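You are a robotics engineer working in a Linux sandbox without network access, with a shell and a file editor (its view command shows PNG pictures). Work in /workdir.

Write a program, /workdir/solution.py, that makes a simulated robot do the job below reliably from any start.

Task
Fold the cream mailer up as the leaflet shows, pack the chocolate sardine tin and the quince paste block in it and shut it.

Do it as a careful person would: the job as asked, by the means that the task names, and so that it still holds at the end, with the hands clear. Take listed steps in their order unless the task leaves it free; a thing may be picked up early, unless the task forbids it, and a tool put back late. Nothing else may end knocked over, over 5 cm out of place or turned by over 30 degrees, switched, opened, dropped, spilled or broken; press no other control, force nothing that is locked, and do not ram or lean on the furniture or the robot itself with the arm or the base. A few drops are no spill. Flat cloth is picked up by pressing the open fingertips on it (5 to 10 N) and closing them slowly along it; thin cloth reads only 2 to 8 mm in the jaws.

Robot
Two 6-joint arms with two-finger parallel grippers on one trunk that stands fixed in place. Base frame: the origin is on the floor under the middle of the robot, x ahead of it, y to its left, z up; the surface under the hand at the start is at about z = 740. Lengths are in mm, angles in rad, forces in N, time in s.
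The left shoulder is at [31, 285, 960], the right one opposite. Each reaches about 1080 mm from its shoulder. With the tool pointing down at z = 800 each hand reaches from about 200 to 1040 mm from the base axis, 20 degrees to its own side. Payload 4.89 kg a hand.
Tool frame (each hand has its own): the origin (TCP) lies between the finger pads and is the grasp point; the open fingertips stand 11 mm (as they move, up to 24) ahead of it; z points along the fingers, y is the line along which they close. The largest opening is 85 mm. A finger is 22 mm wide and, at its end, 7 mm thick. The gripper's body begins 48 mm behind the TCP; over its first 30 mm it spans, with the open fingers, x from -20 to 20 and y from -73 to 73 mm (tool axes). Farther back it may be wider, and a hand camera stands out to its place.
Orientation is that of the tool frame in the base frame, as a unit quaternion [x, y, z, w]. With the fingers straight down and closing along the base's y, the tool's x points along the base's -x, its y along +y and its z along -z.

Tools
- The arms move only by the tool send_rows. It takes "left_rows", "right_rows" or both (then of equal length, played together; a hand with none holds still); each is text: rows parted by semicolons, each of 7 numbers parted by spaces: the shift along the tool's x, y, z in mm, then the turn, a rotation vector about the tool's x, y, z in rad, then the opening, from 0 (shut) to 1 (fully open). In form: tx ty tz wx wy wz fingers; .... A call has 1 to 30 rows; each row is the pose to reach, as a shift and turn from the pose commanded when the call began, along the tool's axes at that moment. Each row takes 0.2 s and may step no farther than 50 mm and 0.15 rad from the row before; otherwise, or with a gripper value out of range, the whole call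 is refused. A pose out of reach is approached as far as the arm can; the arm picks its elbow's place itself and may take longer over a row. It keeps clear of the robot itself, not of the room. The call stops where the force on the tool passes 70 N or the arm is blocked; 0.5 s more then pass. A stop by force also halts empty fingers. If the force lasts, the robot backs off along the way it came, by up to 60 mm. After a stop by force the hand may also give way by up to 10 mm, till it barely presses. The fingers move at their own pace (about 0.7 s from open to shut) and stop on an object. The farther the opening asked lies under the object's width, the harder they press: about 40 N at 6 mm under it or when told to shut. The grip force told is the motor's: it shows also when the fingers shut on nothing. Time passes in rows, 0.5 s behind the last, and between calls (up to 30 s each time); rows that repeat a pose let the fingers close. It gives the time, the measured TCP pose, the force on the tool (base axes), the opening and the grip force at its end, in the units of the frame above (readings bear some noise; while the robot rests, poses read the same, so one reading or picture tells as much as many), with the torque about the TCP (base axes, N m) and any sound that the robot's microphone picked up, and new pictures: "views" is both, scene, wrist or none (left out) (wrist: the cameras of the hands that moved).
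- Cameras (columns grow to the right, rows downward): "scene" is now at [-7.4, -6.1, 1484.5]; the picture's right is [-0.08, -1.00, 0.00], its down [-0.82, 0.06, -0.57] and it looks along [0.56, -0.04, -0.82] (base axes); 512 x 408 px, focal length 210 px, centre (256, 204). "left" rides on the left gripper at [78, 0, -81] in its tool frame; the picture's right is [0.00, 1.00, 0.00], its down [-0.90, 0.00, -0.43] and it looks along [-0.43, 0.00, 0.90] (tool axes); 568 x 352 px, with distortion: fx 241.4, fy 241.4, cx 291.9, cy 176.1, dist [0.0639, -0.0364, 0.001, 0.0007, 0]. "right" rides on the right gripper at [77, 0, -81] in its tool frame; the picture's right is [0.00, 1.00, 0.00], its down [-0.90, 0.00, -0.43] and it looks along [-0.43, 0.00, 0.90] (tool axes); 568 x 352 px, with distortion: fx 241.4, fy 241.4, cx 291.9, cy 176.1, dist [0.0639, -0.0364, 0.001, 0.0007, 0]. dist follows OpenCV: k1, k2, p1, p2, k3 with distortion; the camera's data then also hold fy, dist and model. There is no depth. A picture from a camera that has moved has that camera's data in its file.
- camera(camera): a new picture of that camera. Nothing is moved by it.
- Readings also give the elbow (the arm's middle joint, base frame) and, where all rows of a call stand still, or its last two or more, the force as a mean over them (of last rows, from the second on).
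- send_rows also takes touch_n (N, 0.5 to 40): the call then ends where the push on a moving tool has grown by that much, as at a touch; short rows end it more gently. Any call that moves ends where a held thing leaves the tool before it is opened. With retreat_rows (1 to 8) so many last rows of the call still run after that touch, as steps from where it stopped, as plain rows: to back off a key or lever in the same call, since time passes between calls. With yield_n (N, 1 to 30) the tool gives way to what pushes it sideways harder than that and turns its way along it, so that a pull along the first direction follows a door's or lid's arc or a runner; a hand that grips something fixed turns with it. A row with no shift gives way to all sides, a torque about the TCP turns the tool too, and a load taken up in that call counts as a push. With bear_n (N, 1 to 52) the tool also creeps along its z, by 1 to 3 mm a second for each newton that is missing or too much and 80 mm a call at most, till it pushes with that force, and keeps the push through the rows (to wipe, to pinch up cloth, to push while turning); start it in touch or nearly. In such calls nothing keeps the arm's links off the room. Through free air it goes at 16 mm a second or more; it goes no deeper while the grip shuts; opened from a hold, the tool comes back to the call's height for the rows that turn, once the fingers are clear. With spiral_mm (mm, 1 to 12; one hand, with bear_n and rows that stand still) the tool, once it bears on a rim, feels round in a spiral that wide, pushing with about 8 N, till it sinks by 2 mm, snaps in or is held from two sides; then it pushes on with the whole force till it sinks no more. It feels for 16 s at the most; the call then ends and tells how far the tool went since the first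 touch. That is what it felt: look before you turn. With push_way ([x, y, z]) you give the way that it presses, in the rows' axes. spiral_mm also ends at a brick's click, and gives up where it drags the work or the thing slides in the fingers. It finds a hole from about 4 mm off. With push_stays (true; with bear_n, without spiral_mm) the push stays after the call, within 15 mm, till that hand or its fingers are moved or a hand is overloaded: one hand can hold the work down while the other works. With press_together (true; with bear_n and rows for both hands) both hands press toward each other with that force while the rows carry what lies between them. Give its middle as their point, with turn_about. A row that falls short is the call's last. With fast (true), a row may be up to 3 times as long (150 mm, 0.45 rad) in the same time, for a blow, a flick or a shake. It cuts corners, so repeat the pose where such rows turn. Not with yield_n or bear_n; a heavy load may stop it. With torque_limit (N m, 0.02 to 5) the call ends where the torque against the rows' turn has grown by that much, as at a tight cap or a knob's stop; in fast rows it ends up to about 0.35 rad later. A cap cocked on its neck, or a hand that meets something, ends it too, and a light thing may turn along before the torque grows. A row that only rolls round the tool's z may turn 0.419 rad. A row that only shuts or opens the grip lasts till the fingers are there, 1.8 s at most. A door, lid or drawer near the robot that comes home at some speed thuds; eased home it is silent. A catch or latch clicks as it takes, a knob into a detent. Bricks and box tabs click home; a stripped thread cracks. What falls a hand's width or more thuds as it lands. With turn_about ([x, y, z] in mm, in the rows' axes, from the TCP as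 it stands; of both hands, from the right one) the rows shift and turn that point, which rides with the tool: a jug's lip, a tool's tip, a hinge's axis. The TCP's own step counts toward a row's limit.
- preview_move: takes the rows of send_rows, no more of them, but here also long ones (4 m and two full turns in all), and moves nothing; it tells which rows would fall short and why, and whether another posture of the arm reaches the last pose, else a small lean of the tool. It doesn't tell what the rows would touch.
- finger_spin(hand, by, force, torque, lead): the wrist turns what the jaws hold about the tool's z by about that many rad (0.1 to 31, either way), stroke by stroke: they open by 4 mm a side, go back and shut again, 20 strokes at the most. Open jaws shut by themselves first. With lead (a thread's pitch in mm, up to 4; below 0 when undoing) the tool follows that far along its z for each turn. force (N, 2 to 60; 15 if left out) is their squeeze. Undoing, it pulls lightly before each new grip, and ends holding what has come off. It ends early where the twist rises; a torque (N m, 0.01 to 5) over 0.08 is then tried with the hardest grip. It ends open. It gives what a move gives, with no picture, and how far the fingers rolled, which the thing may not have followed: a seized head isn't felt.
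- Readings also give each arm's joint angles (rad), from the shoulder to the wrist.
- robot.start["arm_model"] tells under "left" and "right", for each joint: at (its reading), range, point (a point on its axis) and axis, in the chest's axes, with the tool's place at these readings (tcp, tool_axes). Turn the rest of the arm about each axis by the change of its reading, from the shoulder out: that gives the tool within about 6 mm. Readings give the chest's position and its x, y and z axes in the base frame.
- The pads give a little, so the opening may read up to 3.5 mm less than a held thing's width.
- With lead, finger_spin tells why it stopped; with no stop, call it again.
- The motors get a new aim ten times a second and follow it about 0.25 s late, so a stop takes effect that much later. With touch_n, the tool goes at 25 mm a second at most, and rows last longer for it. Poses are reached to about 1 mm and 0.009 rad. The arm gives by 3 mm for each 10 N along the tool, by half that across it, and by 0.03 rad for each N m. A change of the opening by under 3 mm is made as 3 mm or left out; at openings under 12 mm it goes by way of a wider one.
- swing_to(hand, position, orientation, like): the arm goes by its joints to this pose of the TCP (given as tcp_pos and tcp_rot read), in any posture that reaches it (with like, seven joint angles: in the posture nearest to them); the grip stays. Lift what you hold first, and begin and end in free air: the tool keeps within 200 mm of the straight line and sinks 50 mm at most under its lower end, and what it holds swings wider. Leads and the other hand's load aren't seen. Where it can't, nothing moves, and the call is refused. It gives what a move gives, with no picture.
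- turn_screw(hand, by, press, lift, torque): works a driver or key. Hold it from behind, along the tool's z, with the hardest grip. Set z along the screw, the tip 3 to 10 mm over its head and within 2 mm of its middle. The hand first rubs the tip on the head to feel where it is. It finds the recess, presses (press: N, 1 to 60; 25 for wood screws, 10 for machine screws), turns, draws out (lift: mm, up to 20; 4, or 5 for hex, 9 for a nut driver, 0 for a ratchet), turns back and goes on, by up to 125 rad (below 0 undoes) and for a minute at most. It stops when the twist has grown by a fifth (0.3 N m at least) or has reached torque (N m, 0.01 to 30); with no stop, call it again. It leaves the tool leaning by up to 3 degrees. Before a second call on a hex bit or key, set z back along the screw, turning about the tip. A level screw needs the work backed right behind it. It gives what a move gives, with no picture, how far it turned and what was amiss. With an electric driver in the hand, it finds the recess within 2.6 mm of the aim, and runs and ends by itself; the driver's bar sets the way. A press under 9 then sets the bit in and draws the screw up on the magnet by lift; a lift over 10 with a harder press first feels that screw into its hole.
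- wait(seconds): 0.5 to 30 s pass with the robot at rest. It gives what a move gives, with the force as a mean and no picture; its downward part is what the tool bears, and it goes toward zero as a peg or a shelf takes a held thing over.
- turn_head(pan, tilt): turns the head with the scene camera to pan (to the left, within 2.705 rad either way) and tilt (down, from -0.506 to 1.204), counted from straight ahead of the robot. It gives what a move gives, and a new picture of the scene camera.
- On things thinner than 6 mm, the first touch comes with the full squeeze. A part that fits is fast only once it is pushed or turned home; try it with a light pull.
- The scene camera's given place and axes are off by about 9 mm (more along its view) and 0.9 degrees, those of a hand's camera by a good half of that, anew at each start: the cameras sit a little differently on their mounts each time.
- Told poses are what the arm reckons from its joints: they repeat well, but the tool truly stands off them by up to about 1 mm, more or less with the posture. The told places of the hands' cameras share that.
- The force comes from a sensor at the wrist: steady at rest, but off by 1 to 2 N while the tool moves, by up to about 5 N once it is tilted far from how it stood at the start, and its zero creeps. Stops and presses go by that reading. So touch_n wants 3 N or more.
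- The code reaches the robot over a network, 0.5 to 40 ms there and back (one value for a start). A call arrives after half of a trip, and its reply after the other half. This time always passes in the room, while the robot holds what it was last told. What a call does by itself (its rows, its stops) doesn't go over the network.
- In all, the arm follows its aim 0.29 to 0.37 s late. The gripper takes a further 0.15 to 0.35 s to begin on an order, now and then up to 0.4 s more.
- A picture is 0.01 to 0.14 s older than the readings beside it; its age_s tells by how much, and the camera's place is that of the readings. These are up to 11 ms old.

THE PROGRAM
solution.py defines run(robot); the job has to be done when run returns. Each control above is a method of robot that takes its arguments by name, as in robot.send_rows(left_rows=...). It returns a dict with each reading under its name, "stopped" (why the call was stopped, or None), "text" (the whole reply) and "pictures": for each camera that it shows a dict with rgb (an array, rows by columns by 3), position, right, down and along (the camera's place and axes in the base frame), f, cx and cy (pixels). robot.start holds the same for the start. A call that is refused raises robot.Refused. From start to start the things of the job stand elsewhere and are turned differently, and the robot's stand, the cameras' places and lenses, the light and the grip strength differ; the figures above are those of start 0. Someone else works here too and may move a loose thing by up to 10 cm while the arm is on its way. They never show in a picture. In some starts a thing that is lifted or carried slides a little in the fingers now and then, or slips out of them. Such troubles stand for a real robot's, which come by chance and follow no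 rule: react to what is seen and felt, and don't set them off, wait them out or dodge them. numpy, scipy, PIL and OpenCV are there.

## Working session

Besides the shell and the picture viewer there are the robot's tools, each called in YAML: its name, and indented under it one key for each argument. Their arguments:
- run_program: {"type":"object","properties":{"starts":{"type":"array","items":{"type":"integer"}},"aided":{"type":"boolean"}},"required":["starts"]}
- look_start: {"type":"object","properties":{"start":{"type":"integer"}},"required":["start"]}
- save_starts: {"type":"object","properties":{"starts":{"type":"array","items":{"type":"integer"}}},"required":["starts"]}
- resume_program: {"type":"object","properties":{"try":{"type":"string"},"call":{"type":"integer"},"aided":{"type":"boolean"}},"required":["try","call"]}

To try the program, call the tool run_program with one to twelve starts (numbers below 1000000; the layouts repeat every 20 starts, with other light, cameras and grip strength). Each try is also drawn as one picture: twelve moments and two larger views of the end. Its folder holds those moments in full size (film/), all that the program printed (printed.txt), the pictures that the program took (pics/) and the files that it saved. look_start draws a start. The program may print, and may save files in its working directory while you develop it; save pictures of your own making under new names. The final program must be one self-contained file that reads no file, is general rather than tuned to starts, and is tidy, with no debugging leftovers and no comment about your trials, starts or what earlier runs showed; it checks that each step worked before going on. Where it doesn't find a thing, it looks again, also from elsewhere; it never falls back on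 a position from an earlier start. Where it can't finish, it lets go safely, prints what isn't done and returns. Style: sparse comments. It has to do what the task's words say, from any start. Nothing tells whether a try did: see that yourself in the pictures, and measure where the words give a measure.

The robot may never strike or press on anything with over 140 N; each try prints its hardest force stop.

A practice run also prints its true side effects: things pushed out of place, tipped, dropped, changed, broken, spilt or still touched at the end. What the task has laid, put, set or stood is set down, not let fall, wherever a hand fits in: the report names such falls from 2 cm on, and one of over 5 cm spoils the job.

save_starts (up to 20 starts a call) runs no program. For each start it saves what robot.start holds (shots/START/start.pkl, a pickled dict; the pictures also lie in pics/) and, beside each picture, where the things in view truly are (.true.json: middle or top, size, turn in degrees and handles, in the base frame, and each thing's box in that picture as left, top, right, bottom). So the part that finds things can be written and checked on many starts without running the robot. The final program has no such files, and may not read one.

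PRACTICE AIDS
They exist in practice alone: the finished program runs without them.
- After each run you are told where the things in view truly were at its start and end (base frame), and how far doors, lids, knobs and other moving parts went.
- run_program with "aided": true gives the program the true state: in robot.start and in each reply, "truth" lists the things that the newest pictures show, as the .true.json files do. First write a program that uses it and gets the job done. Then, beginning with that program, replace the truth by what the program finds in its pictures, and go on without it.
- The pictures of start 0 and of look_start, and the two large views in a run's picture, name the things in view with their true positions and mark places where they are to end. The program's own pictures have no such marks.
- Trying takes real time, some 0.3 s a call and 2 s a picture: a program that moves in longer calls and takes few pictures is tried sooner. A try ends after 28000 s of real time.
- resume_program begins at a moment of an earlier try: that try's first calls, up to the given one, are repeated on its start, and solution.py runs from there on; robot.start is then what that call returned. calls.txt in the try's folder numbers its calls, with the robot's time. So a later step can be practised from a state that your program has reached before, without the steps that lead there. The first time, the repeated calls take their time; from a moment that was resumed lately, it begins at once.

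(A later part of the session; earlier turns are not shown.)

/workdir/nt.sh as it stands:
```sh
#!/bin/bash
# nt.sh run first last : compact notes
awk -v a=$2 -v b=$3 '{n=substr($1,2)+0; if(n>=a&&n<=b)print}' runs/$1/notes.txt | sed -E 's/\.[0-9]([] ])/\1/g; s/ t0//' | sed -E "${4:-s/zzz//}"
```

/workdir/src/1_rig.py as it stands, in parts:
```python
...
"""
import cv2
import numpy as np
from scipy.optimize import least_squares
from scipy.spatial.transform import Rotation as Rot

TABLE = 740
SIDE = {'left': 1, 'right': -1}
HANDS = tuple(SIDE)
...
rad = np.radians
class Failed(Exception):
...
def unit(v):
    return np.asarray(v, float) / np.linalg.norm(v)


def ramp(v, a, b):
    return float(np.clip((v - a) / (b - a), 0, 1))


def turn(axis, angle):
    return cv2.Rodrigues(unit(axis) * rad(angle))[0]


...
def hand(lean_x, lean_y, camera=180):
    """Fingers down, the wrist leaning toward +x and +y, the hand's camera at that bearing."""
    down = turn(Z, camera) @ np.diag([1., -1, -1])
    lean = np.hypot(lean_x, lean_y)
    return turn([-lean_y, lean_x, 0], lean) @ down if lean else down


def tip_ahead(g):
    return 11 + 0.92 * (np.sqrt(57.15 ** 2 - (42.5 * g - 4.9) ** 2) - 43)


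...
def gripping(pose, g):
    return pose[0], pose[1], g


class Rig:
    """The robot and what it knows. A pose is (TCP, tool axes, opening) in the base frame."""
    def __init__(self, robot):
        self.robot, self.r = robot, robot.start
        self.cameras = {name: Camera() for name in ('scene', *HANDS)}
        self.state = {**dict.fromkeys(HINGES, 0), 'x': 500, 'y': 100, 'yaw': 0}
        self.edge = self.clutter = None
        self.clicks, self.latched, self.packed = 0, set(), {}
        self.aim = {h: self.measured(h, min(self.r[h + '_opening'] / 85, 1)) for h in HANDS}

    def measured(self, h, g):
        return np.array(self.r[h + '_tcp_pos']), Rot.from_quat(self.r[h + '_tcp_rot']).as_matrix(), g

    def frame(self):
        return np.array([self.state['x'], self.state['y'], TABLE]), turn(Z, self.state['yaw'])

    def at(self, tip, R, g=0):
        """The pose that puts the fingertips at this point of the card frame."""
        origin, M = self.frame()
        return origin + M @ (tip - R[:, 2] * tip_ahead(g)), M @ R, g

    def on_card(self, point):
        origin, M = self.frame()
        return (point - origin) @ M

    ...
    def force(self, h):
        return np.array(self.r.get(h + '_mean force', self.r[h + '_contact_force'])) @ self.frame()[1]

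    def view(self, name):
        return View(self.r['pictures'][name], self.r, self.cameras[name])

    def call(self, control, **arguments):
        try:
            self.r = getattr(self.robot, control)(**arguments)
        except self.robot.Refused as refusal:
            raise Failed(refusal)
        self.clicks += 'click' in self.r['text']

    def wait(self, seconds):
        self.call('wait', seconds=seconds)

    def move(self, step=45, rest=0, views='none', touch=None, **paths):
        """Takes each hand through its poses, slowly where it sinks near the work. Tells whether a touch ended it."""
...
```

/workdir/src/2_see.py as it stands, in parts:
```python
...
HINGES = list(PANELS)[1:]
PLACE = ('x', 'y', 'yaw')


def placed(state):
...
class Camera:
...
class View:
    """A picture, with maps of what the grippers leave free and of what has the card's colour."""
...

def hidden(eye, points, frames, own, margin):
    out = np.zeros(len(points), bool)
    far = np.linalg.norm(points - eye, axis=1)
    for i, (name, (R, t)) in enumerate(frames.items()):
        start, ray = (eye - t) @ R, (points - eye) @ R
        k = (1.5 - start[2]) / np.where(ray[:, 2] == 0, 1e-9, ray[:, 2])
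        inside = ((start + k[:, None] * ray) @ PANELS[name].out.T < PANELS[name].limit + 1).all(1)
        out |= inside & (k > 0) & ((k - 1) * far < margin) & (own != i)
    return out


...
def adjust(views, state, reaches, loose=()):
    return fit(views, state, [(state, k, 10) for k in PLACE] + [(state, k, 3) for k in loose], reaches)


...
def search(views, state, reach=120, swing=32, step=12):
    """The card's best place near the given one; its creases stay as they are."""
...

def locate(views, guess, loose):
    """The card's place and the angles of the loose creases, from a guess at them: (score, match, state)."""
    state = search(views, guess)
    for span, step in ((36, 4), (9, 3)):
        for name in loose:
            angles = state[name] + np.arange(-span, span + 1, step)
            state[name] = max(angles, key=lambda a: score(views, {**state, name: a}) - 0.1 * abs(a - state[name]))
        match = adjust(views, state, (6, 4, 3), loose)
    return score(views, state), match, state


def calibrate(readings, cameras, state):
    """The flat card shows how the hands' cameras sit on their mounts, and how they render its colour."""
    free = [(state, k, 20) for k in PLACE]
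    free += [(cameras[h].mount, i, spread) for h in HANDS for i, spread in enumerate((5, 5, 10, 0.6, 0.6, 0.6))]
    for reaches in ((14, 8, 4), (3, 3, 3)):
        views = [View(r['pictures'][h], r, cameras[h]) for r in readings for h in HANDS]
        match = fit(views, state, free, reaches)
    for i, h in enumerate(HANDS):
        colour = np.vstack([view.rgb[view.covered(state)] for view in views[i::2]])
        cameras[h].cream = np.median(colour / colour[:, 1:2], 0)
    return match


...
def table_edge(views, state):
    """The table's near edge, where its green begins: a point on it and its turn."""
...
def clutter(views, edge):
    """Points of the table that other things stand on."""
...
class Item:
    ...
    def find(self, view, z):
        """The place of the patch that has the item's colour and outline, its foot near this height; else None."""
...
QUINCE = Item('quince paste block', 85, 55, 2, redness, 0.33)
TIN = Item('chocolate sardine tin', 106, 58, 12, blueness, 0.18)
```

```bash
cd /workdir && cat > src/3_job.py <<'EOF'

# ---------------------------------------------------------------- finding the card

def lookout(b, h, z=300):
    s = SIDE[h]
    return b.at([-10, 140 * s, z], hand(0, 8 * s, 180 - 90 * s), 1)


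def aside(b, h, z=190):
    s = SIDE[h]
    return b.at([30, 220 * s, z], hand(8, 15 * s, 180 - 45 * s))


def survey(b):
    """Finds the flat card, the table's edge and what else stands there."""
    views = [b.view('scene')]
    for pan in (0.2, 0.6, -0.2):
        b.state = search(views, b.state, 300, 72, 15)
        origin, M = b.frame()
        middle, readings = origin + 60 * M[:, 0], []
        b.cameras.update({h: Camera() for h in HANDS})
        for x, y, lean_x, lean_y, camera in ((0, 190, 0, 8, -90), (-90, 135, 12, 4, 0), (-60, 140, 0, 8, 90)):
            poses = {h: (middle + [x, y * s, 320], hand(lean_x, lean_y * s, 180 - camera * s), 1) for h, s in SIDE.items()}
            with contextlib.suppress(Failed):
                b.move(**poses, rest=2, views='wrist')
                readings.append(b.r)
        views = hand_views(readings, b.cameras)
        if views:
            b.state = search(views, b.state)
            if calibrate(readings, b.cameras, b.state) > 0.6:
                b.views = hand_views(readings, b.cameras)
                b.edge = table_edge(b.views, b.state)
                b.clutter = clutter(b.views, b.edge[0])
                return
        b.call('turn_head', pan=pan, tilt=0.95)
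        views = views[-2:] + [b.view('scene')]
    raise Failed('the flat mailer is not to be seen')


def look(b, outcomes):
    """Finds the card again, with its creases near the likeliest of these outcomes or as they were."""
    walls = () if b.latched else ('front', 'back')
    loose = [name for name in HINGES if name in (*walls, 'lid') or any(name in o for o in outcomes)]
    for z, reach, enough in ((300, 120, 0.56), (360, 120, 0.53), (420, 240, 0.5), (280, 120, 0.45)):
        b.move(**{h: lookout(b, h, z) for h in HANDS}, rest=2, views='wrist')
        b.views = hand_views([b.r], b.cameras)
        _, match, found = max((locate(b.views, {**b.state, **o}, loose, reach) for o in (*outcomes, {})), key=lambda r: r[0])
        if match > enough and np.hypot(found['x'] - b.state['x'], found['y'] - b.state['y']) < 30:
            b.state = found
            return
        if match > 0.4:
            b.state.update({k: found[k] for k in PLACE})
    raise Failed('the mailer is not to be seen')


# ---------------------------------------------------------------- holding the card

class Crease:
    """A crease through a point. Its panel lies along `flat` at 0 degrees and along `up` at 90."""

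    def __init__(self, point, flat, up):
        self.point, self.flat, self.up = np.array(point, float), flat, up

    def along(self, a):
        return self.flat * np.cos(rad(a)) + self.up * np.sin(rad(a))

    def behind(self, a, r, R, gap=0):
        """Where the shut fingertips push the panel to this angle, r from the crease."""
        ahead = self.along(a + 90)
        return self.point + r * self.along(a) - (1.5 + gap + half_width(R, ahead)) * ahead


def half_width(R, way):
    return 11 * abs(way @ R[:, 0]) + 6.5 * abs(way @ R[:, 1])


def press(b, h, point, R, newtons, way_in, **other):
    """Pins the card down with the shut fingertips."""
    p = np.array(point, float)
    b.move(**{h: [b.at(p + d, R) for d in (way_in, 12 * Z)]}, **other, rest=1)
    zero = b.force(h)[2]
    p[2] -= newtons / 6
    b.move(**{h: b.at(p, R)}, step=4.5, rest=1)
    if b.force(h)[2] - zero < 3:
        raise Failed('there is nothing to press on')
    p[2] -= np.clip((newtons - b.force(h)[2] + zero) / 2.7, -3, 8)
    b.move(**{h: b.at(p, R)}, step=3, rest=1)


def press_floor(b, h, x, y, R, **other):
    press(b, h, (x, y, 2), R, 42, 108 * Z, **other)


def press_left_wall(b):
    press(b, 'left', (-5, 97.5, 70.5), hand(0, 25, 90), 30, [0, 60, 70])


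def release(b, h, **other):
    p, R, g = b.aim[h]
    p = p + (b.r[h + '_tcp_pos'][2] + 3 - p[2]) * Z
    b.move(**{h: [(p, R, g), (p + 40 * Z, R, g), (p + 40 * Z - 75 * R[:, 2], R, g)]}, **other)


def pinch(b, h, tip, R, g, **other):
    pose = gripping(b.at(tip, R), g)
    b.move(**{h: [drawn_back(pose, 80), pose, gripping(pose, 0)]}, **other)
    if not 1.5 < b.r[h + '_opening'] < 9:
        raise Failed('the card is not between the fingers')


def unpinch(b, h, tip, R, g):
    pose = gripping(b.at(tip, R), g)
    b.move(**{h: [gripping(pose, 0), pose]})
    b.move(**{h: drawn_back(pose, 80)})


def drawn_back(pose, by):
    return pose[0] - by * pose[1][:, 2], pose[1], pose[2]


def on_front(wall, down=0):
    R = turn(Y, wall - 90)
    return [-59, -25, 1.5 - down] + 34 * R @ Z, R @ hand(0, -22, 270)


def take_front(b, wall, **other):
    pinch(b, 'right', *on_front(b.state['front']), 0.5, **other)
    b.move(right=[b.at(*on_front(wall)), b.at(*on_front(wall, 5))], step=3)


def leave_front(b):
    unpinch(b, 'right', *on_front(90), 0.4)


def let_go(b):
    """Sets down what is carried, frees the card and takes both hands up."""
    if b.carried:
        with contextlib.suppress(Failed):
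            set_down(b, b.tip('right')[2] + 5)
    for h in HANDS:
        p, R, g = b.aim[h] = b.measured(h, b.aim[h][2])
        if b.tip(h)[2] < 270:
            free = p, R, min((b.r[h + '_opening'] + 14) / 85, 1) if b.r[h + '_opening'] > 1.5 else g
            out = p + 80 * unit(Z / 2 - R[:, 2])
            for pose in (free, (out, *free[1:]), (out + max(TABLE + 230 - out[2], 0) * Z, *free[1:])):
                with contextlib.suppress(Failed):
                    b.move(**{h: pose}, step=20)
    b.carried = None


# ---------------------------------------------------------------- front and back walls

def behind_edge(b):
    point, yaw = b.edge
    return (b.frame()[0] - point) @ turn(Z, yaw)[:, 0]


def squared(b):
    return behind_edge(b) < 111 and abs(b.state['yaw'] - b.edge[1]) < 5


def square_up(b):
    """Pushes the card by its side flaps till it lies square and its front flap juts over the table's edge."""
    start, margin = np.array([b.state[k] for k in PLACE]), behind_edge(b)
    wanted = np.clip(400 + 0.6 * max(start[1] - 200, 0) - start[0] + margin, 73, 104)
    flaps = np.array([(x, -y, 0) for x in (-56, -28, 0, 28, 56) for y in (170, 205, 238)] + [(x, -144, 0) for x in (-110, 110, 178, 213)])
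    others = np.vstack([b.clutter[b.on_card(b.clutter)[:, 1] < -150], [0, 0, 0]])

    def place(k, left):
        return start + k * np.array([min(wanted - margin, -6), left, b.edge[1] - start[2]])

    def room(k, left):
        x, y, yaw = place(k, left)
        return cdist((flaps @ turn(Z, yaw).T)[:, :2] + [x, y], others[:, :2]).min()

    left = next((d for d in range(0, 70, 10) if all(room(k, d) > min(room(0, 0) - 3 + 45 * k, 40) for k in np.linspace(0, 1, 9))), 70)
    spot = {'left': np.array([67, 180, 0]), 'right': np.array([71.5, -151.5, 0])}

    def tips(*stations):
        return {h: [b.at(spot[h] + [9 * off, 7 * s * off, z + level[h]], hand(0, 0)) for off, z in stations] for h, s in SIDE.items()}

    level = dict.fromkeys(HANDS, 0)
    b.move(**tips((1, 130), (1, 60)), rest=2, views='wrist')
    if adjust(hand_views([b.r], b.cameras), dict(b.state), (4, 3)) < 0.35:
        raise Failed('the mailer has been moved')
    b.move(**tips((1, 12), (1, 5)), rest=1)
    b.move(**tips((1, -1.5)), step=3, rest=2)
    floor = {h: b.tip(h)[2] for h in HANDS}
    level = dict(floor)
    b.move(**tips((1, 3.2), (0.6, 1.2), (0, 1.2)), rest=1)
    strokes = int(abs(place(1, 0) - start) @ [1, 0, 3] / 55) + 1
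    for stroke in range(strokes):
        paths = {h: [] for h in HANDS}
        for h in HANDS:
            level[h] += 0.7 * np.clip(floor[h] + 1.2 - b.tip(h)[2], -1, 1)
        for k in (stroke + np.linspace(0.2, 1, 5)) / strokes:
            b.state.update(zip(PLACE, place(k, left)))
            for h, poses in tips((0, 1.2)).items():
                paths[h] += poses
        b.move(**paths)
    b.move(**tips((0.3, 2.2), (1, 130)))


def front_wall(b):
    if not squared(b):
        return square_up(b)
    crease, R = Crease([-59, -38, 1.5], -X, Z), hand(-8, -6)
    b.move(right=b.at([-150, -68, 110], R), left=b.at([25, 30, 110], hand(18, 22)))
    press_floor(b, 'left', 22, 5, hand(18, 22), right=[b.at([-148, -38, 50], R), b.at([-143, -38, -11], R)])
    zero, p = b.force('right'), np.array([-142., -38, -11])
    while p[0] < -128 and (push := (zero - b.force('right'))[0]) < 5:
        p[0] += 1.5 if push < 1.5 else 0.7
        b.move(right=b.at(p, R))
    to_edge, path = (crease.point + 69 * crease.flat - p) @ R, []
    for a in np.r_[2, 5, 9, np.linspace(14, 139, 18), 142]:
        R = hand(-8 - 17 * ramp(a, 5, 60), -6 - 6 * ramp(a, 20, 75))
        lifting = crease.point + (69 - 1.5 * ramp(a, 0, 20)) * crease.along(a) - R @ to_edge
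        path.append(b.at(lifting + (crease.behind(a, 55, R, -1) - lifting) * ramp(a, 50, 72), R))
    b.move(right=path[:5])
    b.move(right=path[5:], rest=2)
    b.wait(5)
    b.move(right=path[:11:-2])
    release(b, 'left', right=b.at([-120, -30, 110], hand(-15, -12)))


WING_EDGE, WING_OUT = np.array([229.3, 99.6, 0]), unit([0.947, 0.321, 0])


def at_wing(lean):
    return turn(Y, lean) @ hand(0, 0, 109 - 19 * ramp(lean, 10, 45))


def feel_wing(b, R):
    """Creeps up to the left wing's edge, just clear of the table, till it pushes against it. Gives the tip's place."""
    def go(*tips, **options):
        b.move(left=[b.at(tip, R) for tip in tips], **options)

    edge = WING_EDGE + half_width(R, WING_OUT) * WING_OUT
    go(edge + 12 * WING_OUT + 15 * Z, edge + 6 * WING_OUT + 5 * Z, rest=2)
    zero = b.force('left')
    go(edge + 6 * WING_OUT - 1.5 * Z, step=3, rest=2)
    floor = b.tip('left')[2]
    for _ in range(4):
        p = edge + 6 * WING_OUT + (floor + 0.8) * Z
        go(b.tip('left') + 3 * Z, p + 5 * WING_OUT + Z, p + 5 * WING_OUT, p + 2.5 * WING_OUT, p, rest=1)
        for _ in range(14):
            height, push = b.tip('left')[2] - floor, (b.force('left') - zero) @ WING_OUT
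            if push > 2 and height > 1.5:
                break
            if push > 5:
                return p
            p[2] += 0.7 * np.clip(0.15 - height, -0.8, 0.4)
            p -= WING_OUT * (2 if (p - edge) @ WING_OUT > 2.5 else 1.2 if push < 1.5 else min(1.2, (6 - push) / 4 + 0.2))
            go(p, rest=1)
    raise Failed("the wing's edge was not felt")


def break_lid(b):
    """Bends the lid up by its edge, so that it stays a finger's width off the table."""
    R0 = at_wing(-2)
    crease, path = Crease(feel_wing(b, R0) - 6.5 * WING_OUT - 170 * X + 1.2 * Z, X, Z), []
    for a in np.degrees(np.r_[1, 2, 3.5, 5.5, 8, 12:110:6] / 170):
        R = at_wing(-2 + 47 * ramp(a, 8, 32))
        r = 170 - 0.8 * ramp(a, 0, 0.7) - 6 * ramp(a, 3, 36) ** 1.4
        path.append(b.at(crease.point + r * crease.along(a) - 1.2 * crease.along(a + 90) + 6.5 * R @ R0.T @ WING_OUT, R))
    b.move(left=path, rest=3)
    b.move(left=[b.at([232, 101, 75], at_wing(35)), b.at([255, 105, 30], at_wing(22))])


def back_wall(b):
    """Scoops the lid up by its wing, then pushes the wall itself well past upright."""
    press_floor(b, 'right', -15, 20, hand(-22, -13), left=[b.at(tip, at_wing(-2)) for tip in ([190, 170, 190], [248, 106, 30])])
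    if 2 * b.state['back'] + b.state['lid'] < 25:
        break_lid(b)
    crease = Crease([59, WING_EDGE[1], 1.5], X, Z)
    path = [b.at(WING_EDGE + d, at_wing(22)) for d in ([17, 3, 6], [7, 0, 4], [2, 0, 4])]
    for a in np.r_[1, 2.7, 5.4, 8.8, 12.9, np.linspace(17.6, 78, 10)]:
        R = at_wing(22 + 28 * ramp(a, 0, 17.6))
        edge = crease.point + (166.3 - 12 * ramp(a, 1.7, 44)) * crease.along(a) + 4 * crease.along(a + 90)
        path.append(b.at(edge + 6.5 * R[:, 1] * np.sign(R[0, 1]), R))
    b.move(left=path)
    crease, R = Crease([59, 30, 1.5], X, Z), hand(52, 10, 90)
    b.move(left=b.at(crease.behind(78, 105, R) + 15 * Y, R), step=15)
    b.move(left=[b.at(crease.behind(74, 69, R), R), b.at(crease.behind(78, 53, R), R)], step=15)
    path = [b.at(crease.behind(a, 53, R), R) for a in np.r_[54:139:7, 143, 148, 153, 158, 162, 166, 170]]
    b.move(left=path[4:], rest=2)
    b.wait(5)
    b.move(left=path[::-2])
    b.move(left=[b.at([165, 40, 90], R), b.at([185, 190, 150], hand(25, 10, 90)), b.at([110, 240, 190], hand(10, 10, 110))])
    release(b, 'right')


# ---------------------------------------------------------------- ears and side walls

# The ear's angle, then the hand's lean in x, its lean outward, its camera's turn inward and the height of its tip.
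BACK_EAR = [(-78, 46, 30, 20, 26), (-45, 38, 48, 5, 24), (-15, 28, 52, 15, 24), (25, 9, 48, 30, 24), (90, 2, 36, 30, 26), (160, -7, 34, 15, 26)]
FRONT_EAR = {'left': [(-45, 17, 20, 30, 48), (0, 16, 30, 30, 36), (35, 13, 31, 25, 29), (90, 6, 30, 15, 27), (135, 6, 34, 5, 27), (160, 12, 36, 0, 26)],
             'right': [(-45, -3, 28, 20, 28), (0, -5, 36, 20, 20), (35, -3, 36, 20, 20), (90, 4, 34, 15, 24), (135, 6, 34, 5, 27), (160, 12, 36, 0, 26)]}


def keyed(keys, a):
    keys = np.array(keys, float)
    return [np.interp(a, keys[:, 0], column) for column in keys.T[1:]]


def overfold(b, h, pose):
    """Pushes a small flap on from behind to 160 degrees, from where it springs back to 90."""
    b.move(**{h: [pose(a) for a in np.linspace(22, 160, 12)]}, rest=3)
    b.wait(4)
    b.move(**{h: [pose(a) for a in (135, 110, 85, 75)] + [pose(70, [0, 70 * SIDE[h], 25])]})


def ear(b, h, end, wall):
    s, keys = SIDE[h], BACK_EAR if end > 0 else FRONT_EAR[h]
    foot, first = Crease([59 * end, 90 * s, 1.5], end * X, Z), keys[0][0]

    def pose(a, shift=0):
        lean_x, lean_y, camera, height = keyed(keys, a)
        R = hand(lean_x, lean_y * s, 180 - camera * s)
        crease = Crease(foot.point + height * foot.along(wall), s * Y, foot.along(wall + 90))
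        return b.at(crease.behind(a, 42 - 5 * ramp(a, 20, 90), R) + shift, R)

    way_in = ([55, 75 * s, 50], [30, 15 * s, 10]) if end > 0 else ([25, 45 * s, 60], [0, 0, 52])
    b.move(**{h: [pose(first, shift) for shift in (*way_in, 0)]})
    b.move(**{h: [pose(a) for a in np.linspace(first, 10, 8)[1:]]})
    overfold(b, h, pose)


def ears(b, h):
    if h == 'right':
        press_floor(b, 'left', 0, 35, hand(5, 22), right=aside(b, h, 120))
    else:
        take_front(b, 88, left=aside(b, h))
    if b.state[h + ' back ear'] < 75:
        ear(b, h, 1, np.clip(b.state['back'] - 2, 70, 90))
    if b.state[h + ' front ear'] < 75:
        ear(b, h, -1, np.clip(b.state['front'] - 3, 70, 90) if h == 'right' else 88)
    if h == 'right':
        release(b, 'left', right=aside(b, h))
    else:
        b.move(left=aside(b, h))
        leave_front(b)


def break_sides(b):
    """Rolls the box to either side, so that the table bends each side flap a little way up."""
    take_front(b, 90, left=b.at([70, 210, 400], hand(0, 10, 140)))
    tip, R = on_front(90)
    b.move(right=b.at(tip, R))
    for s in (1, -1):
        pivot = np.array([0, 93 * s, 1.5])
        path = [b.at(pivot + turn(X, -a * s) @ (tip - pivot) + (1 + a / 4.5) * Z, turn(X, -a * s) @ R) for a in range(0, 41, 5)]
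        b.move(right=path, rest=4)
        b.move(right=path[::-1] + [b.at(tip, R)])
    b.move(right=b.at(*on_front(91, 5)), step=3)


def raise_lid(b):
    """Bends the lid forward, so that its weight no longer pulls the back wall out."""
    def pose(a, shift=0):
        k = ramp(a, 15, 100)
        R = hand(42 - 20 * k, 55 - 8 * k, 165)
        return b.at(Crease([61, 125, 70], X, Z).behind(a, 66, R) + shift, R)

    break_sides(b)
    b.move(left=[aside(b, 'left'), pose(12, [20, 90, 45]), pose(12, [10, 30, 0]), pose(12)])
    b.move(left=[pose(a) for a in np.linspace(25, 108, 8)], rest=3)
    b.wait(3)
    b.move(left=[pose(a) for a in np.linspace(108, 30, 5)])
    b.move(left=[pose(35, [0, 90, 45]), aside(b, 'left')])
    leave_front(b)


def standing(b, h):
    return b.state[h + ' outer'] > 80 and b.state[h + ' top'] + b.state[h + ' inner'] > 160


def roll_over(b, h):
    """Raises the side flap, rolls it over the ears with one finger and squeezes its tabs into their slots."""
    s, clicks = SIDE[h], b.clicks

    def go(*poses, **options):
        b.move(**{h: list(poses)}, **options)

    def pose(y, z, lean, w=0, finger=1):
        R = hand(0, lean * s)
        return b.at([0, y * s, z] + finger * s * w / 2 * R[:, 1], R, w / 85)

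    def arc(z, r, a, behind):
        return [93, z] + turn(Z, a)[:2, :2] @ [r, -behind]

    def astride(gap, z, lean, play=-1.7):
        w = (gap + 44 * np.sin(rad(lean))) / np.cos(rad(lean))
        return gripping(pose(94.5 - gap, z, -lean, w), max(w + play, 0) / 85)

    if b.state[h + ' top'] + b.state[h + ' inner'] < 45:
        go(pose(255, 100, 30), pose(250, 14, 34), pose(235, 13, 36), pose(222, 13, 40))
        lift = [pose(*arc(1.5, 124, a, 7), 40) for a in (11, 16, 24, 33, 42, 51, 60)]
        go(*lift, *(pose(*arc(1.5, 122, 60 + 6 * k, 8), 40 - 3 * k, 62 * k / 6) for k in range(1, 7)), rest=2)
        path = [pose(*arc(70.5, 50 + 5 * k, 90 + 90 * k, 8 - 6.5 * ramp(k, 0.2, 0.8)), 22 - 7 * k, 62) for k in np.linspace(0.2, 1, 9)]
    else:
        angles = np.linspace(np.clip(b.state[h + ' outer'] - 12, 25, 78), 90, 8)
        path = [pose(*arc(1.5, 54, a, 1.5), 15 + 0.8 * (90 - a), 62, -1) for a in angles]
        go(drawn_back(path[0], 90), path[0])
    go(*path, pose(36, 62, 13, 62), pose(35, 52, 10, 62), pose(34, 42, 6, 62), pose(34, 32, 3, 62))
    go(astride(55, 20, 4), *(astride(gap, 17, 12) for gap in (41, 36, 31, 27, 23, 19, 16)), rest=2)
    for lean, z, rest in ((12, 16, 3), (15, 14, 1), (18, 12, 1), (21, 10.5, 1), (24, 9, 1), (27, 8, 1)):
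        go(gripping(astride(9.5, z, lean), 0), rest=rest)
        if b.clicks > clicks:
            break
    go(astride(9.5, z + 3, lean, 14), rest=2)
    go(astride(9.5, 95, lean, 14))
    if b.clicks > clicks or standing(b, h):
        go(*(pose(87, z, 0) for z in (100, 100, 78)))
        go(pose(87, 64.5, 0), step=3, rest=2)
        go(pose(87, 115, 0))
        b.latched.add(h)


def side_wall(b, h):
    if b.state[h + ' outer'] < 30 and b.attempt and not b.latched:
        break_sides(b)
    elif h == 'left':
        take_front(b, 91, left=aside(b, h))
    else:
        b.move(right=aside(b, h))
        press_left_wall(b)
    roll_over(b, h)
    if h == 'left':
        leave_front(b)
    else:
        release(b, 'left')


# ---------------------------------------------------------------- packing

def in_box(b, item):
    """The item's corners in the card frame, if it is seen in the box."""
    places = [p for view in b.views if (p := item.find(view, TABLE + LAYER[item][1])) is not None]
    bodies = [b.on_card(item.body(p)) for p in places]
    return next((body for body in bodies if (abs(body.mean(0)[:2]) < [60, 90]).all()), None)


def packed(b, item):
    body = in_box(b, item)
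    if body is None:
        return False
    b.pile = body.mean(0)
    return body[:, 0].min() > LAYER[item][3] and abs(body[:, 1]).max() < 80


def seek(b, item):
    for x, y in ((0, -340), (0, -60), (50, -560), (220, -340)):
        with contextlib.suppress(Failed):
            b.move(right=b.at([x, y, 290], hand(0, 0), 1), rest=2, views='wrist')
            place = item.find(b.view('right'), TABLE + 6)
            if place is not None:
                return place
    raise Failed('the %s is not to be seen' % item.name)


def grasp(b, item):
    def pose(height, g=(item.width + 20) / 85):
        R = hand(0, 0, (place[3] - 100) % 180 + 100)
        return np.r_[place[:2], TABLE + height] - tip_ahead(item.width / 85) * R[:, 2], R, g

    place = seek(b, item)
    boxed = (abs(b.on_card(place[:3])[:2]) < [75, 110]).all()
    for height in (170, *[100 if boxed else 58] * 4):
        b.move(right=pose(height), rest=2, views='wrist')
        before, place = place, item.find(b.view('right'), place[2])
        if place is None:
            raise Failed('the %s is no longer there' % item.name)
        if height < 170 and np.linalg.norm(place[:2] - before[:2]) < 6:
            break
    foot = place[2] - TABLE
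    height = foot + 8 if boxed else 11 + 0.55 * np.clip(foot, 0, 8)
    if b.move(right=pose(height), step=5, touch=10):
        raise Failed('something is in the way of the fingers')
    b.move(right=pose(height, (item.width - 6) / 85), rest=2)
    if abs(b.r['right_opening'] - item.width) > 3.5:
        raise Failed('the %s is not in the fingers' % item.name)
    b.carried = item
    return boxed


def set_down(b, most):
    p, R, g = b.aim['right']
    b.move(right=(p - most * Z, R, g), step=3, touch=4)
    b.move(right=gripping(b.aim['right'], (b.carried.width + 8) / 85))
    b.carried = None


def pack(b, item):
    x, foot, camera, _ = LAYER[item]
    boxed = grasp(b, item)
    spot, R = np.array([x, np.clip(b.pile[1], -15, 15) if item is TIN else 0, 0]), hand(0, 0, camera)

    def over(point):
        return gripping(b.at(point, R, item.width / 85), b.aim['right'][2])

    p, held, g = b.aim['right']
    up = [(p + (95 - b.tip('right')[2]) * Z, held, g)] if boxed else [(p + 32 * Z, held, g), over([-15, -185, 48]), over([-15, -175, 95])]
    b.move(right=up, step=30)
    b.move(right=over(spot + 95 * Z), step=30, rest=2, views='both')
    place = item.find(b.view('right'), TABLE + 87)
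    if place is not None:
        slid = (b.on_card(place[:3]) - spot) @ R[:, 0]
        spot = spot - np.clip(slid, -30, 30) * R[:, 0]
    b.move(right=[over(spot + 95 * Z), over(spot + (foot + 22) * Z)])
    set_down(b, 22)
    p, R, g = b.aim['right']
    b.move(right=(p + 130 * Z, R, g))


# Where an item goes: x and the height of its foot, the camera's bearing, and the least x that leaves the tuck room.
LAYER = {QUINCE: (4, 3, 180, -52), TIN: (-5, 24, 270, -46)}


# ---------------------------------------------------------------- the lid

LID, LID_LENGTH = Crease([59, 0, 70.5], -X, Z), 114.5
WING = [(-14, 28, 45, 10), (25, 15, 45, 20), (90, 2, 38, 20), (160, -12, 34, 5)]


def lid_open(b):
    return 180 - b.state['back'] - b.state['lid']


def on_tuck(h, lid, tuck, down=0):
    s = SIDE[h]
    tip = LID.point + 30 * s * Y + (LID_LENGTH - down) * LID.along(lid) + 29 * LID.along(lid - tuck)
    return tip, turn(Y, lid - tuck - 90) @ hand(0, 25 * s, 180 - 90 * s)


def take_tuck(b, h, **other):
    pinch(b, h, *on_tuck(h, lid_open(b), b.state['tuck']), 0.6, **other)
    b.move(**{h: b.at(*on_tuck(h, lid_open(b), b.state['tuck'], 4))}, step=3)


def wing(b, h):
    s, lid, holder = SIDE[h], lid_open(b), HANDS[h == 'left']
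    crease = Crease(LID.point + 82.5 * s * Y + 62 * LID.along(lid), s * Y, LID.along(lid - 90))

    def pose(a, shift=0):
        lean_x, lean_y, camera = keyed(WING, a)
        R = turn(Y, lid - 102) @ hand(lean_x, lean_y * s, 180 - camera * s)
        return b.at(crease.behind(a, 42, R) + shift, R)

    take_tuck(b, holder, **{h: aside(b, h)})
    b.move(**{h: [pose(-14, [15, 70 * s, 45]), pose(-14, [12, 25 * s, 5]), pose(-14)]})
    b.move(**{h: [pose(-6), pose(3), pose(12)]})
    overfold(b, h, pose)
    unpinch(b, holder, *on_tuck(holder, lid, 0), 0.55)


def tuck(b):
    take_tuck(b, 'right')
    press_left_wall(b)
    keys = [(lid_open(b), b.state['tuck']), (120, 25), (140, 50), (145, 80), (145, 115)]
    b.move(right=[b.at(*on_tuck('right', *k)) for pair in zip(keys, keys[1:]) for k in np.linspace(*pair, 5)[1:]], rest=2)
    b.wait(3)
    b.move(right=[b.at(*on_tuck('right', *k)) for k in np.linspace(keys[-1], (95, 62), 8)[1:]])
    unpinch(b, 'right', *on_tuck('right', 100, 60), 0.55)
    release(b, 'left')


def lower_lid(b):
    def pose(a, r=90):
        R = hand(12 - 12 * ramp(a, 90, 40), -22, 200)
        return b.at(Crease(LID.point - 20 * Y, X, Z).behind(180 - a, r, R), R)

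    b.move(right=[b.at([40, -90, 270], hand(0, -22, 220)), pose(122, 160), pose(128)])
    b.move(right=[pose(a) for a in np.linspace(120, 26, 14)], rest=2)
    b.wait(3)
    b.move(right=[pose(a) for a in np.linspace(36, 80, 5)] + [pose(80, 170)])


def shut(b):
    """One finger lowers the lid while the other bends the tuck in behind the front wall."""
    def pose(lid, lean, w=39, r=82):
        R = turn(Y, lean) @ hand(0, -14, 270)
        rear = LID.point - 15 * Y + r * LID.along(lid) + 1.5 * LID.along(lid + 90) + 2.7 * LID.along(90 + lean)
        return b.at(rear - R[:, 1] * np.sign(R[0, 1]) * w / 2, R, w / 85)

    press_left_wall(b)
    if lid_open(b) > 72:
        lower_lid(b)
    b.move(right=[pose(85, 35, 60, 135), pose(85, 38, 60, 95)])
    b.move(right=[pose(a, min(38, a - 31), 60) for a in np.linspace(75, 50, 5)])
    b.move(right=[pose(50 - 5 * k, 19 - 31 * k, 60 - 21 * k) for k in np.linspace(0.15, 1, 6)], rest=2)
    b.move(right=[pose(a, a - 57) for a in (41, 37, 34, 31, 28, 25, 22)], rest=1)
    b.move(right=[pose(22 - 8 * k, -35 + 47 * k) for k in np.linspace(0.1, 1, 7)], rest=1)
    b.move(right=[pose(a, 12) for a in (10, 6, 3, 1, 0, -1, -2, -3, -4)], rest=2)
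    b.wait(5)
    b.move(right=[pose(a, 12) for a in (0, 5, 10, 15)] + [aside(b, 'right')])
    release(b, 'left')


# ---------------------------------------------------------------- the job

def steps(b):
    """What is to be done, how, how to tell that it is done, and the crease angles that a go at it may leave."""
    def at_least(least, *names):
        return lambda: all(b.state[name] >= least for name in names)

    yield 'lay the card at the edge of the table', lambda: square_up(b), lambda: squared(b), []
    yield 'fold the front wall', lambda: front_wall(b), at_least(66, 'front'), [{'front': 81}]
    yield 'fold the back wall', lambda: back_wall(b), at_least(70, 'back'), [
        {'back': 86, 'lid': -38, 'left back ear': -40, 'right back ear': -40}, {'back': 25, 'lid': 15}]
    for h in HANDS[::-1]:
        pair = h + ' back ear', h + ' front ear'
        yield 'fold the %s ears in' % h, partial(ears, b, h), at_least(75, *pair), [dict.fromkeys(pair, 90), {pair[0]: 90}, {pair[1]: 90}]
    yield 'set the walls upright', lambda: raise_lid(b), lambda: b.state['back'] >= 83 and b.state['lid'] > -28, [
        {'front': 90, 'back': 90, 'lid': -14, 'left outer': 11, 'right outer': 11}]
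    for h in HANDS:
        flap = h + ' outer', h + ' top', h + ' inner'
        yield 'roll the %s wall over' % h, partial(side_wall, b, h), lambda h=h: h in b.latched and standing(b, h), [
            dict(zip(flap, angles)) for angles in ((90, 90, 90), (48, 48, 65), (45, 3, 3))]
    for item in (QUINCE, TIN):
        yield 'pack the ' + item.name, partial(pack, b, item), partial(packed, b, item), []
    for h in HANDS[::-1]:
        yield 'fold the %s wing' % h, partial(wing, b, h), at_least(80, h + ' wing'), [{h + ' wing': 93}]
    yield 'fold the tuck', lambda: tuck(b), at_least(48, 'tuck'), [{'tuck': 60}]
    yield 'shut the lid', lambda: shut(b), at_least(85, 'lid'), [{'lid': 90, 'tuck': 88}, {'lid': 45, 'tuck': 62}]


def carry_out(b, act, done, outcomes):
    for b.attempt in range(5):
        if done():
            return
        try:
            act()
        except Failed:
            let_go(b)
        look(b, outcomes)
    if not done():
        raise Failed('it did not work in five goes')


def run(robot):
    b = Rig(robot)
    left = list(steps(b))
    try:
        survey(b)
        while left:
            carry_out(b, *left[0][1:])
            left.pop(0)
    except Failed as failure:
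        let_go(b)
        print('Not done: %s. (%s)' % ('; '.join(step[0] for step in left), failure))
EOF
python3 - <<'EOF'
import re
p='/workdir/src/1_rig.py'; s=open(p).read()
s=s.replace("import cv2\nimport numpy as np\nfrom scipy.optimize import least_squares\n","import contextlib\nfrom functools import partial\n\nimport cv2\nimport numpy as np\nfrom scipy.optimize import least_squares\nfrom scipy.spatial.distance import cdist\n")
s=s.replace("""        self.edge = self.clutter = None
        self.clicks, self.latched, self.packed = 0, set(), {}
""","""        self.edge = self.clutter = self.carried = None
        self.views, self.pile, self.latched = [], np.zeros(3), set()
        self.clicks = self.attempt = 0
""")
s=s.replace("return origin + M @ (tip - R[:, 2] * tip_ahead(g)), M @ R, g","return origin + M @ (tip - R[:, 2] * tip_ahead(g)), M @ R, g")
open(p,'w').write(s)
p='/workdir/src/2_see.py'; s=open(p).read()
s=s.replace("""def hidden(eye""","""def hand_views(readings, cameras):
    return [View(r['pictures'][h], r, cameras[h]) for r in readings for h in HANDS]


def hidden(eye""")
s=s.replace("        views = [View(r['pictures'][h], r, cameras[h]) for r in readings for h in HANDS]\n        match","        views = hand_views(readings, cameras)\n        match")
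s=s.replace("def locate(views, guess, loose):","def locate(views, guess, loose, reach):").replace("    state = search(views, guess)\n","    state = search(views, guess, reach)\n")
s=s.replace("angles = state[name] + np.arange(-span, span + 1, step)","angles = np.unique(np.clip(state[name] + np.arange(-span, span + 1, step), *RANGE.get(name, (-90, 120))))")
s=s.replace("PLACE = ('x', 'y', 'yaw')\n","PLACE = ('x', 'y', 'yaw')\nRANGE = {'lid': (-70, 91), **dict.fromkeys(('front', 'back', 'left outer', 'right outer'), (0, 105))}\n")
open(p,'w').write(s)
EOF
./nt.sh
```

```text
awk: fatal: cannot open file `runs//notes.txt' for reading: No such file or directory
```

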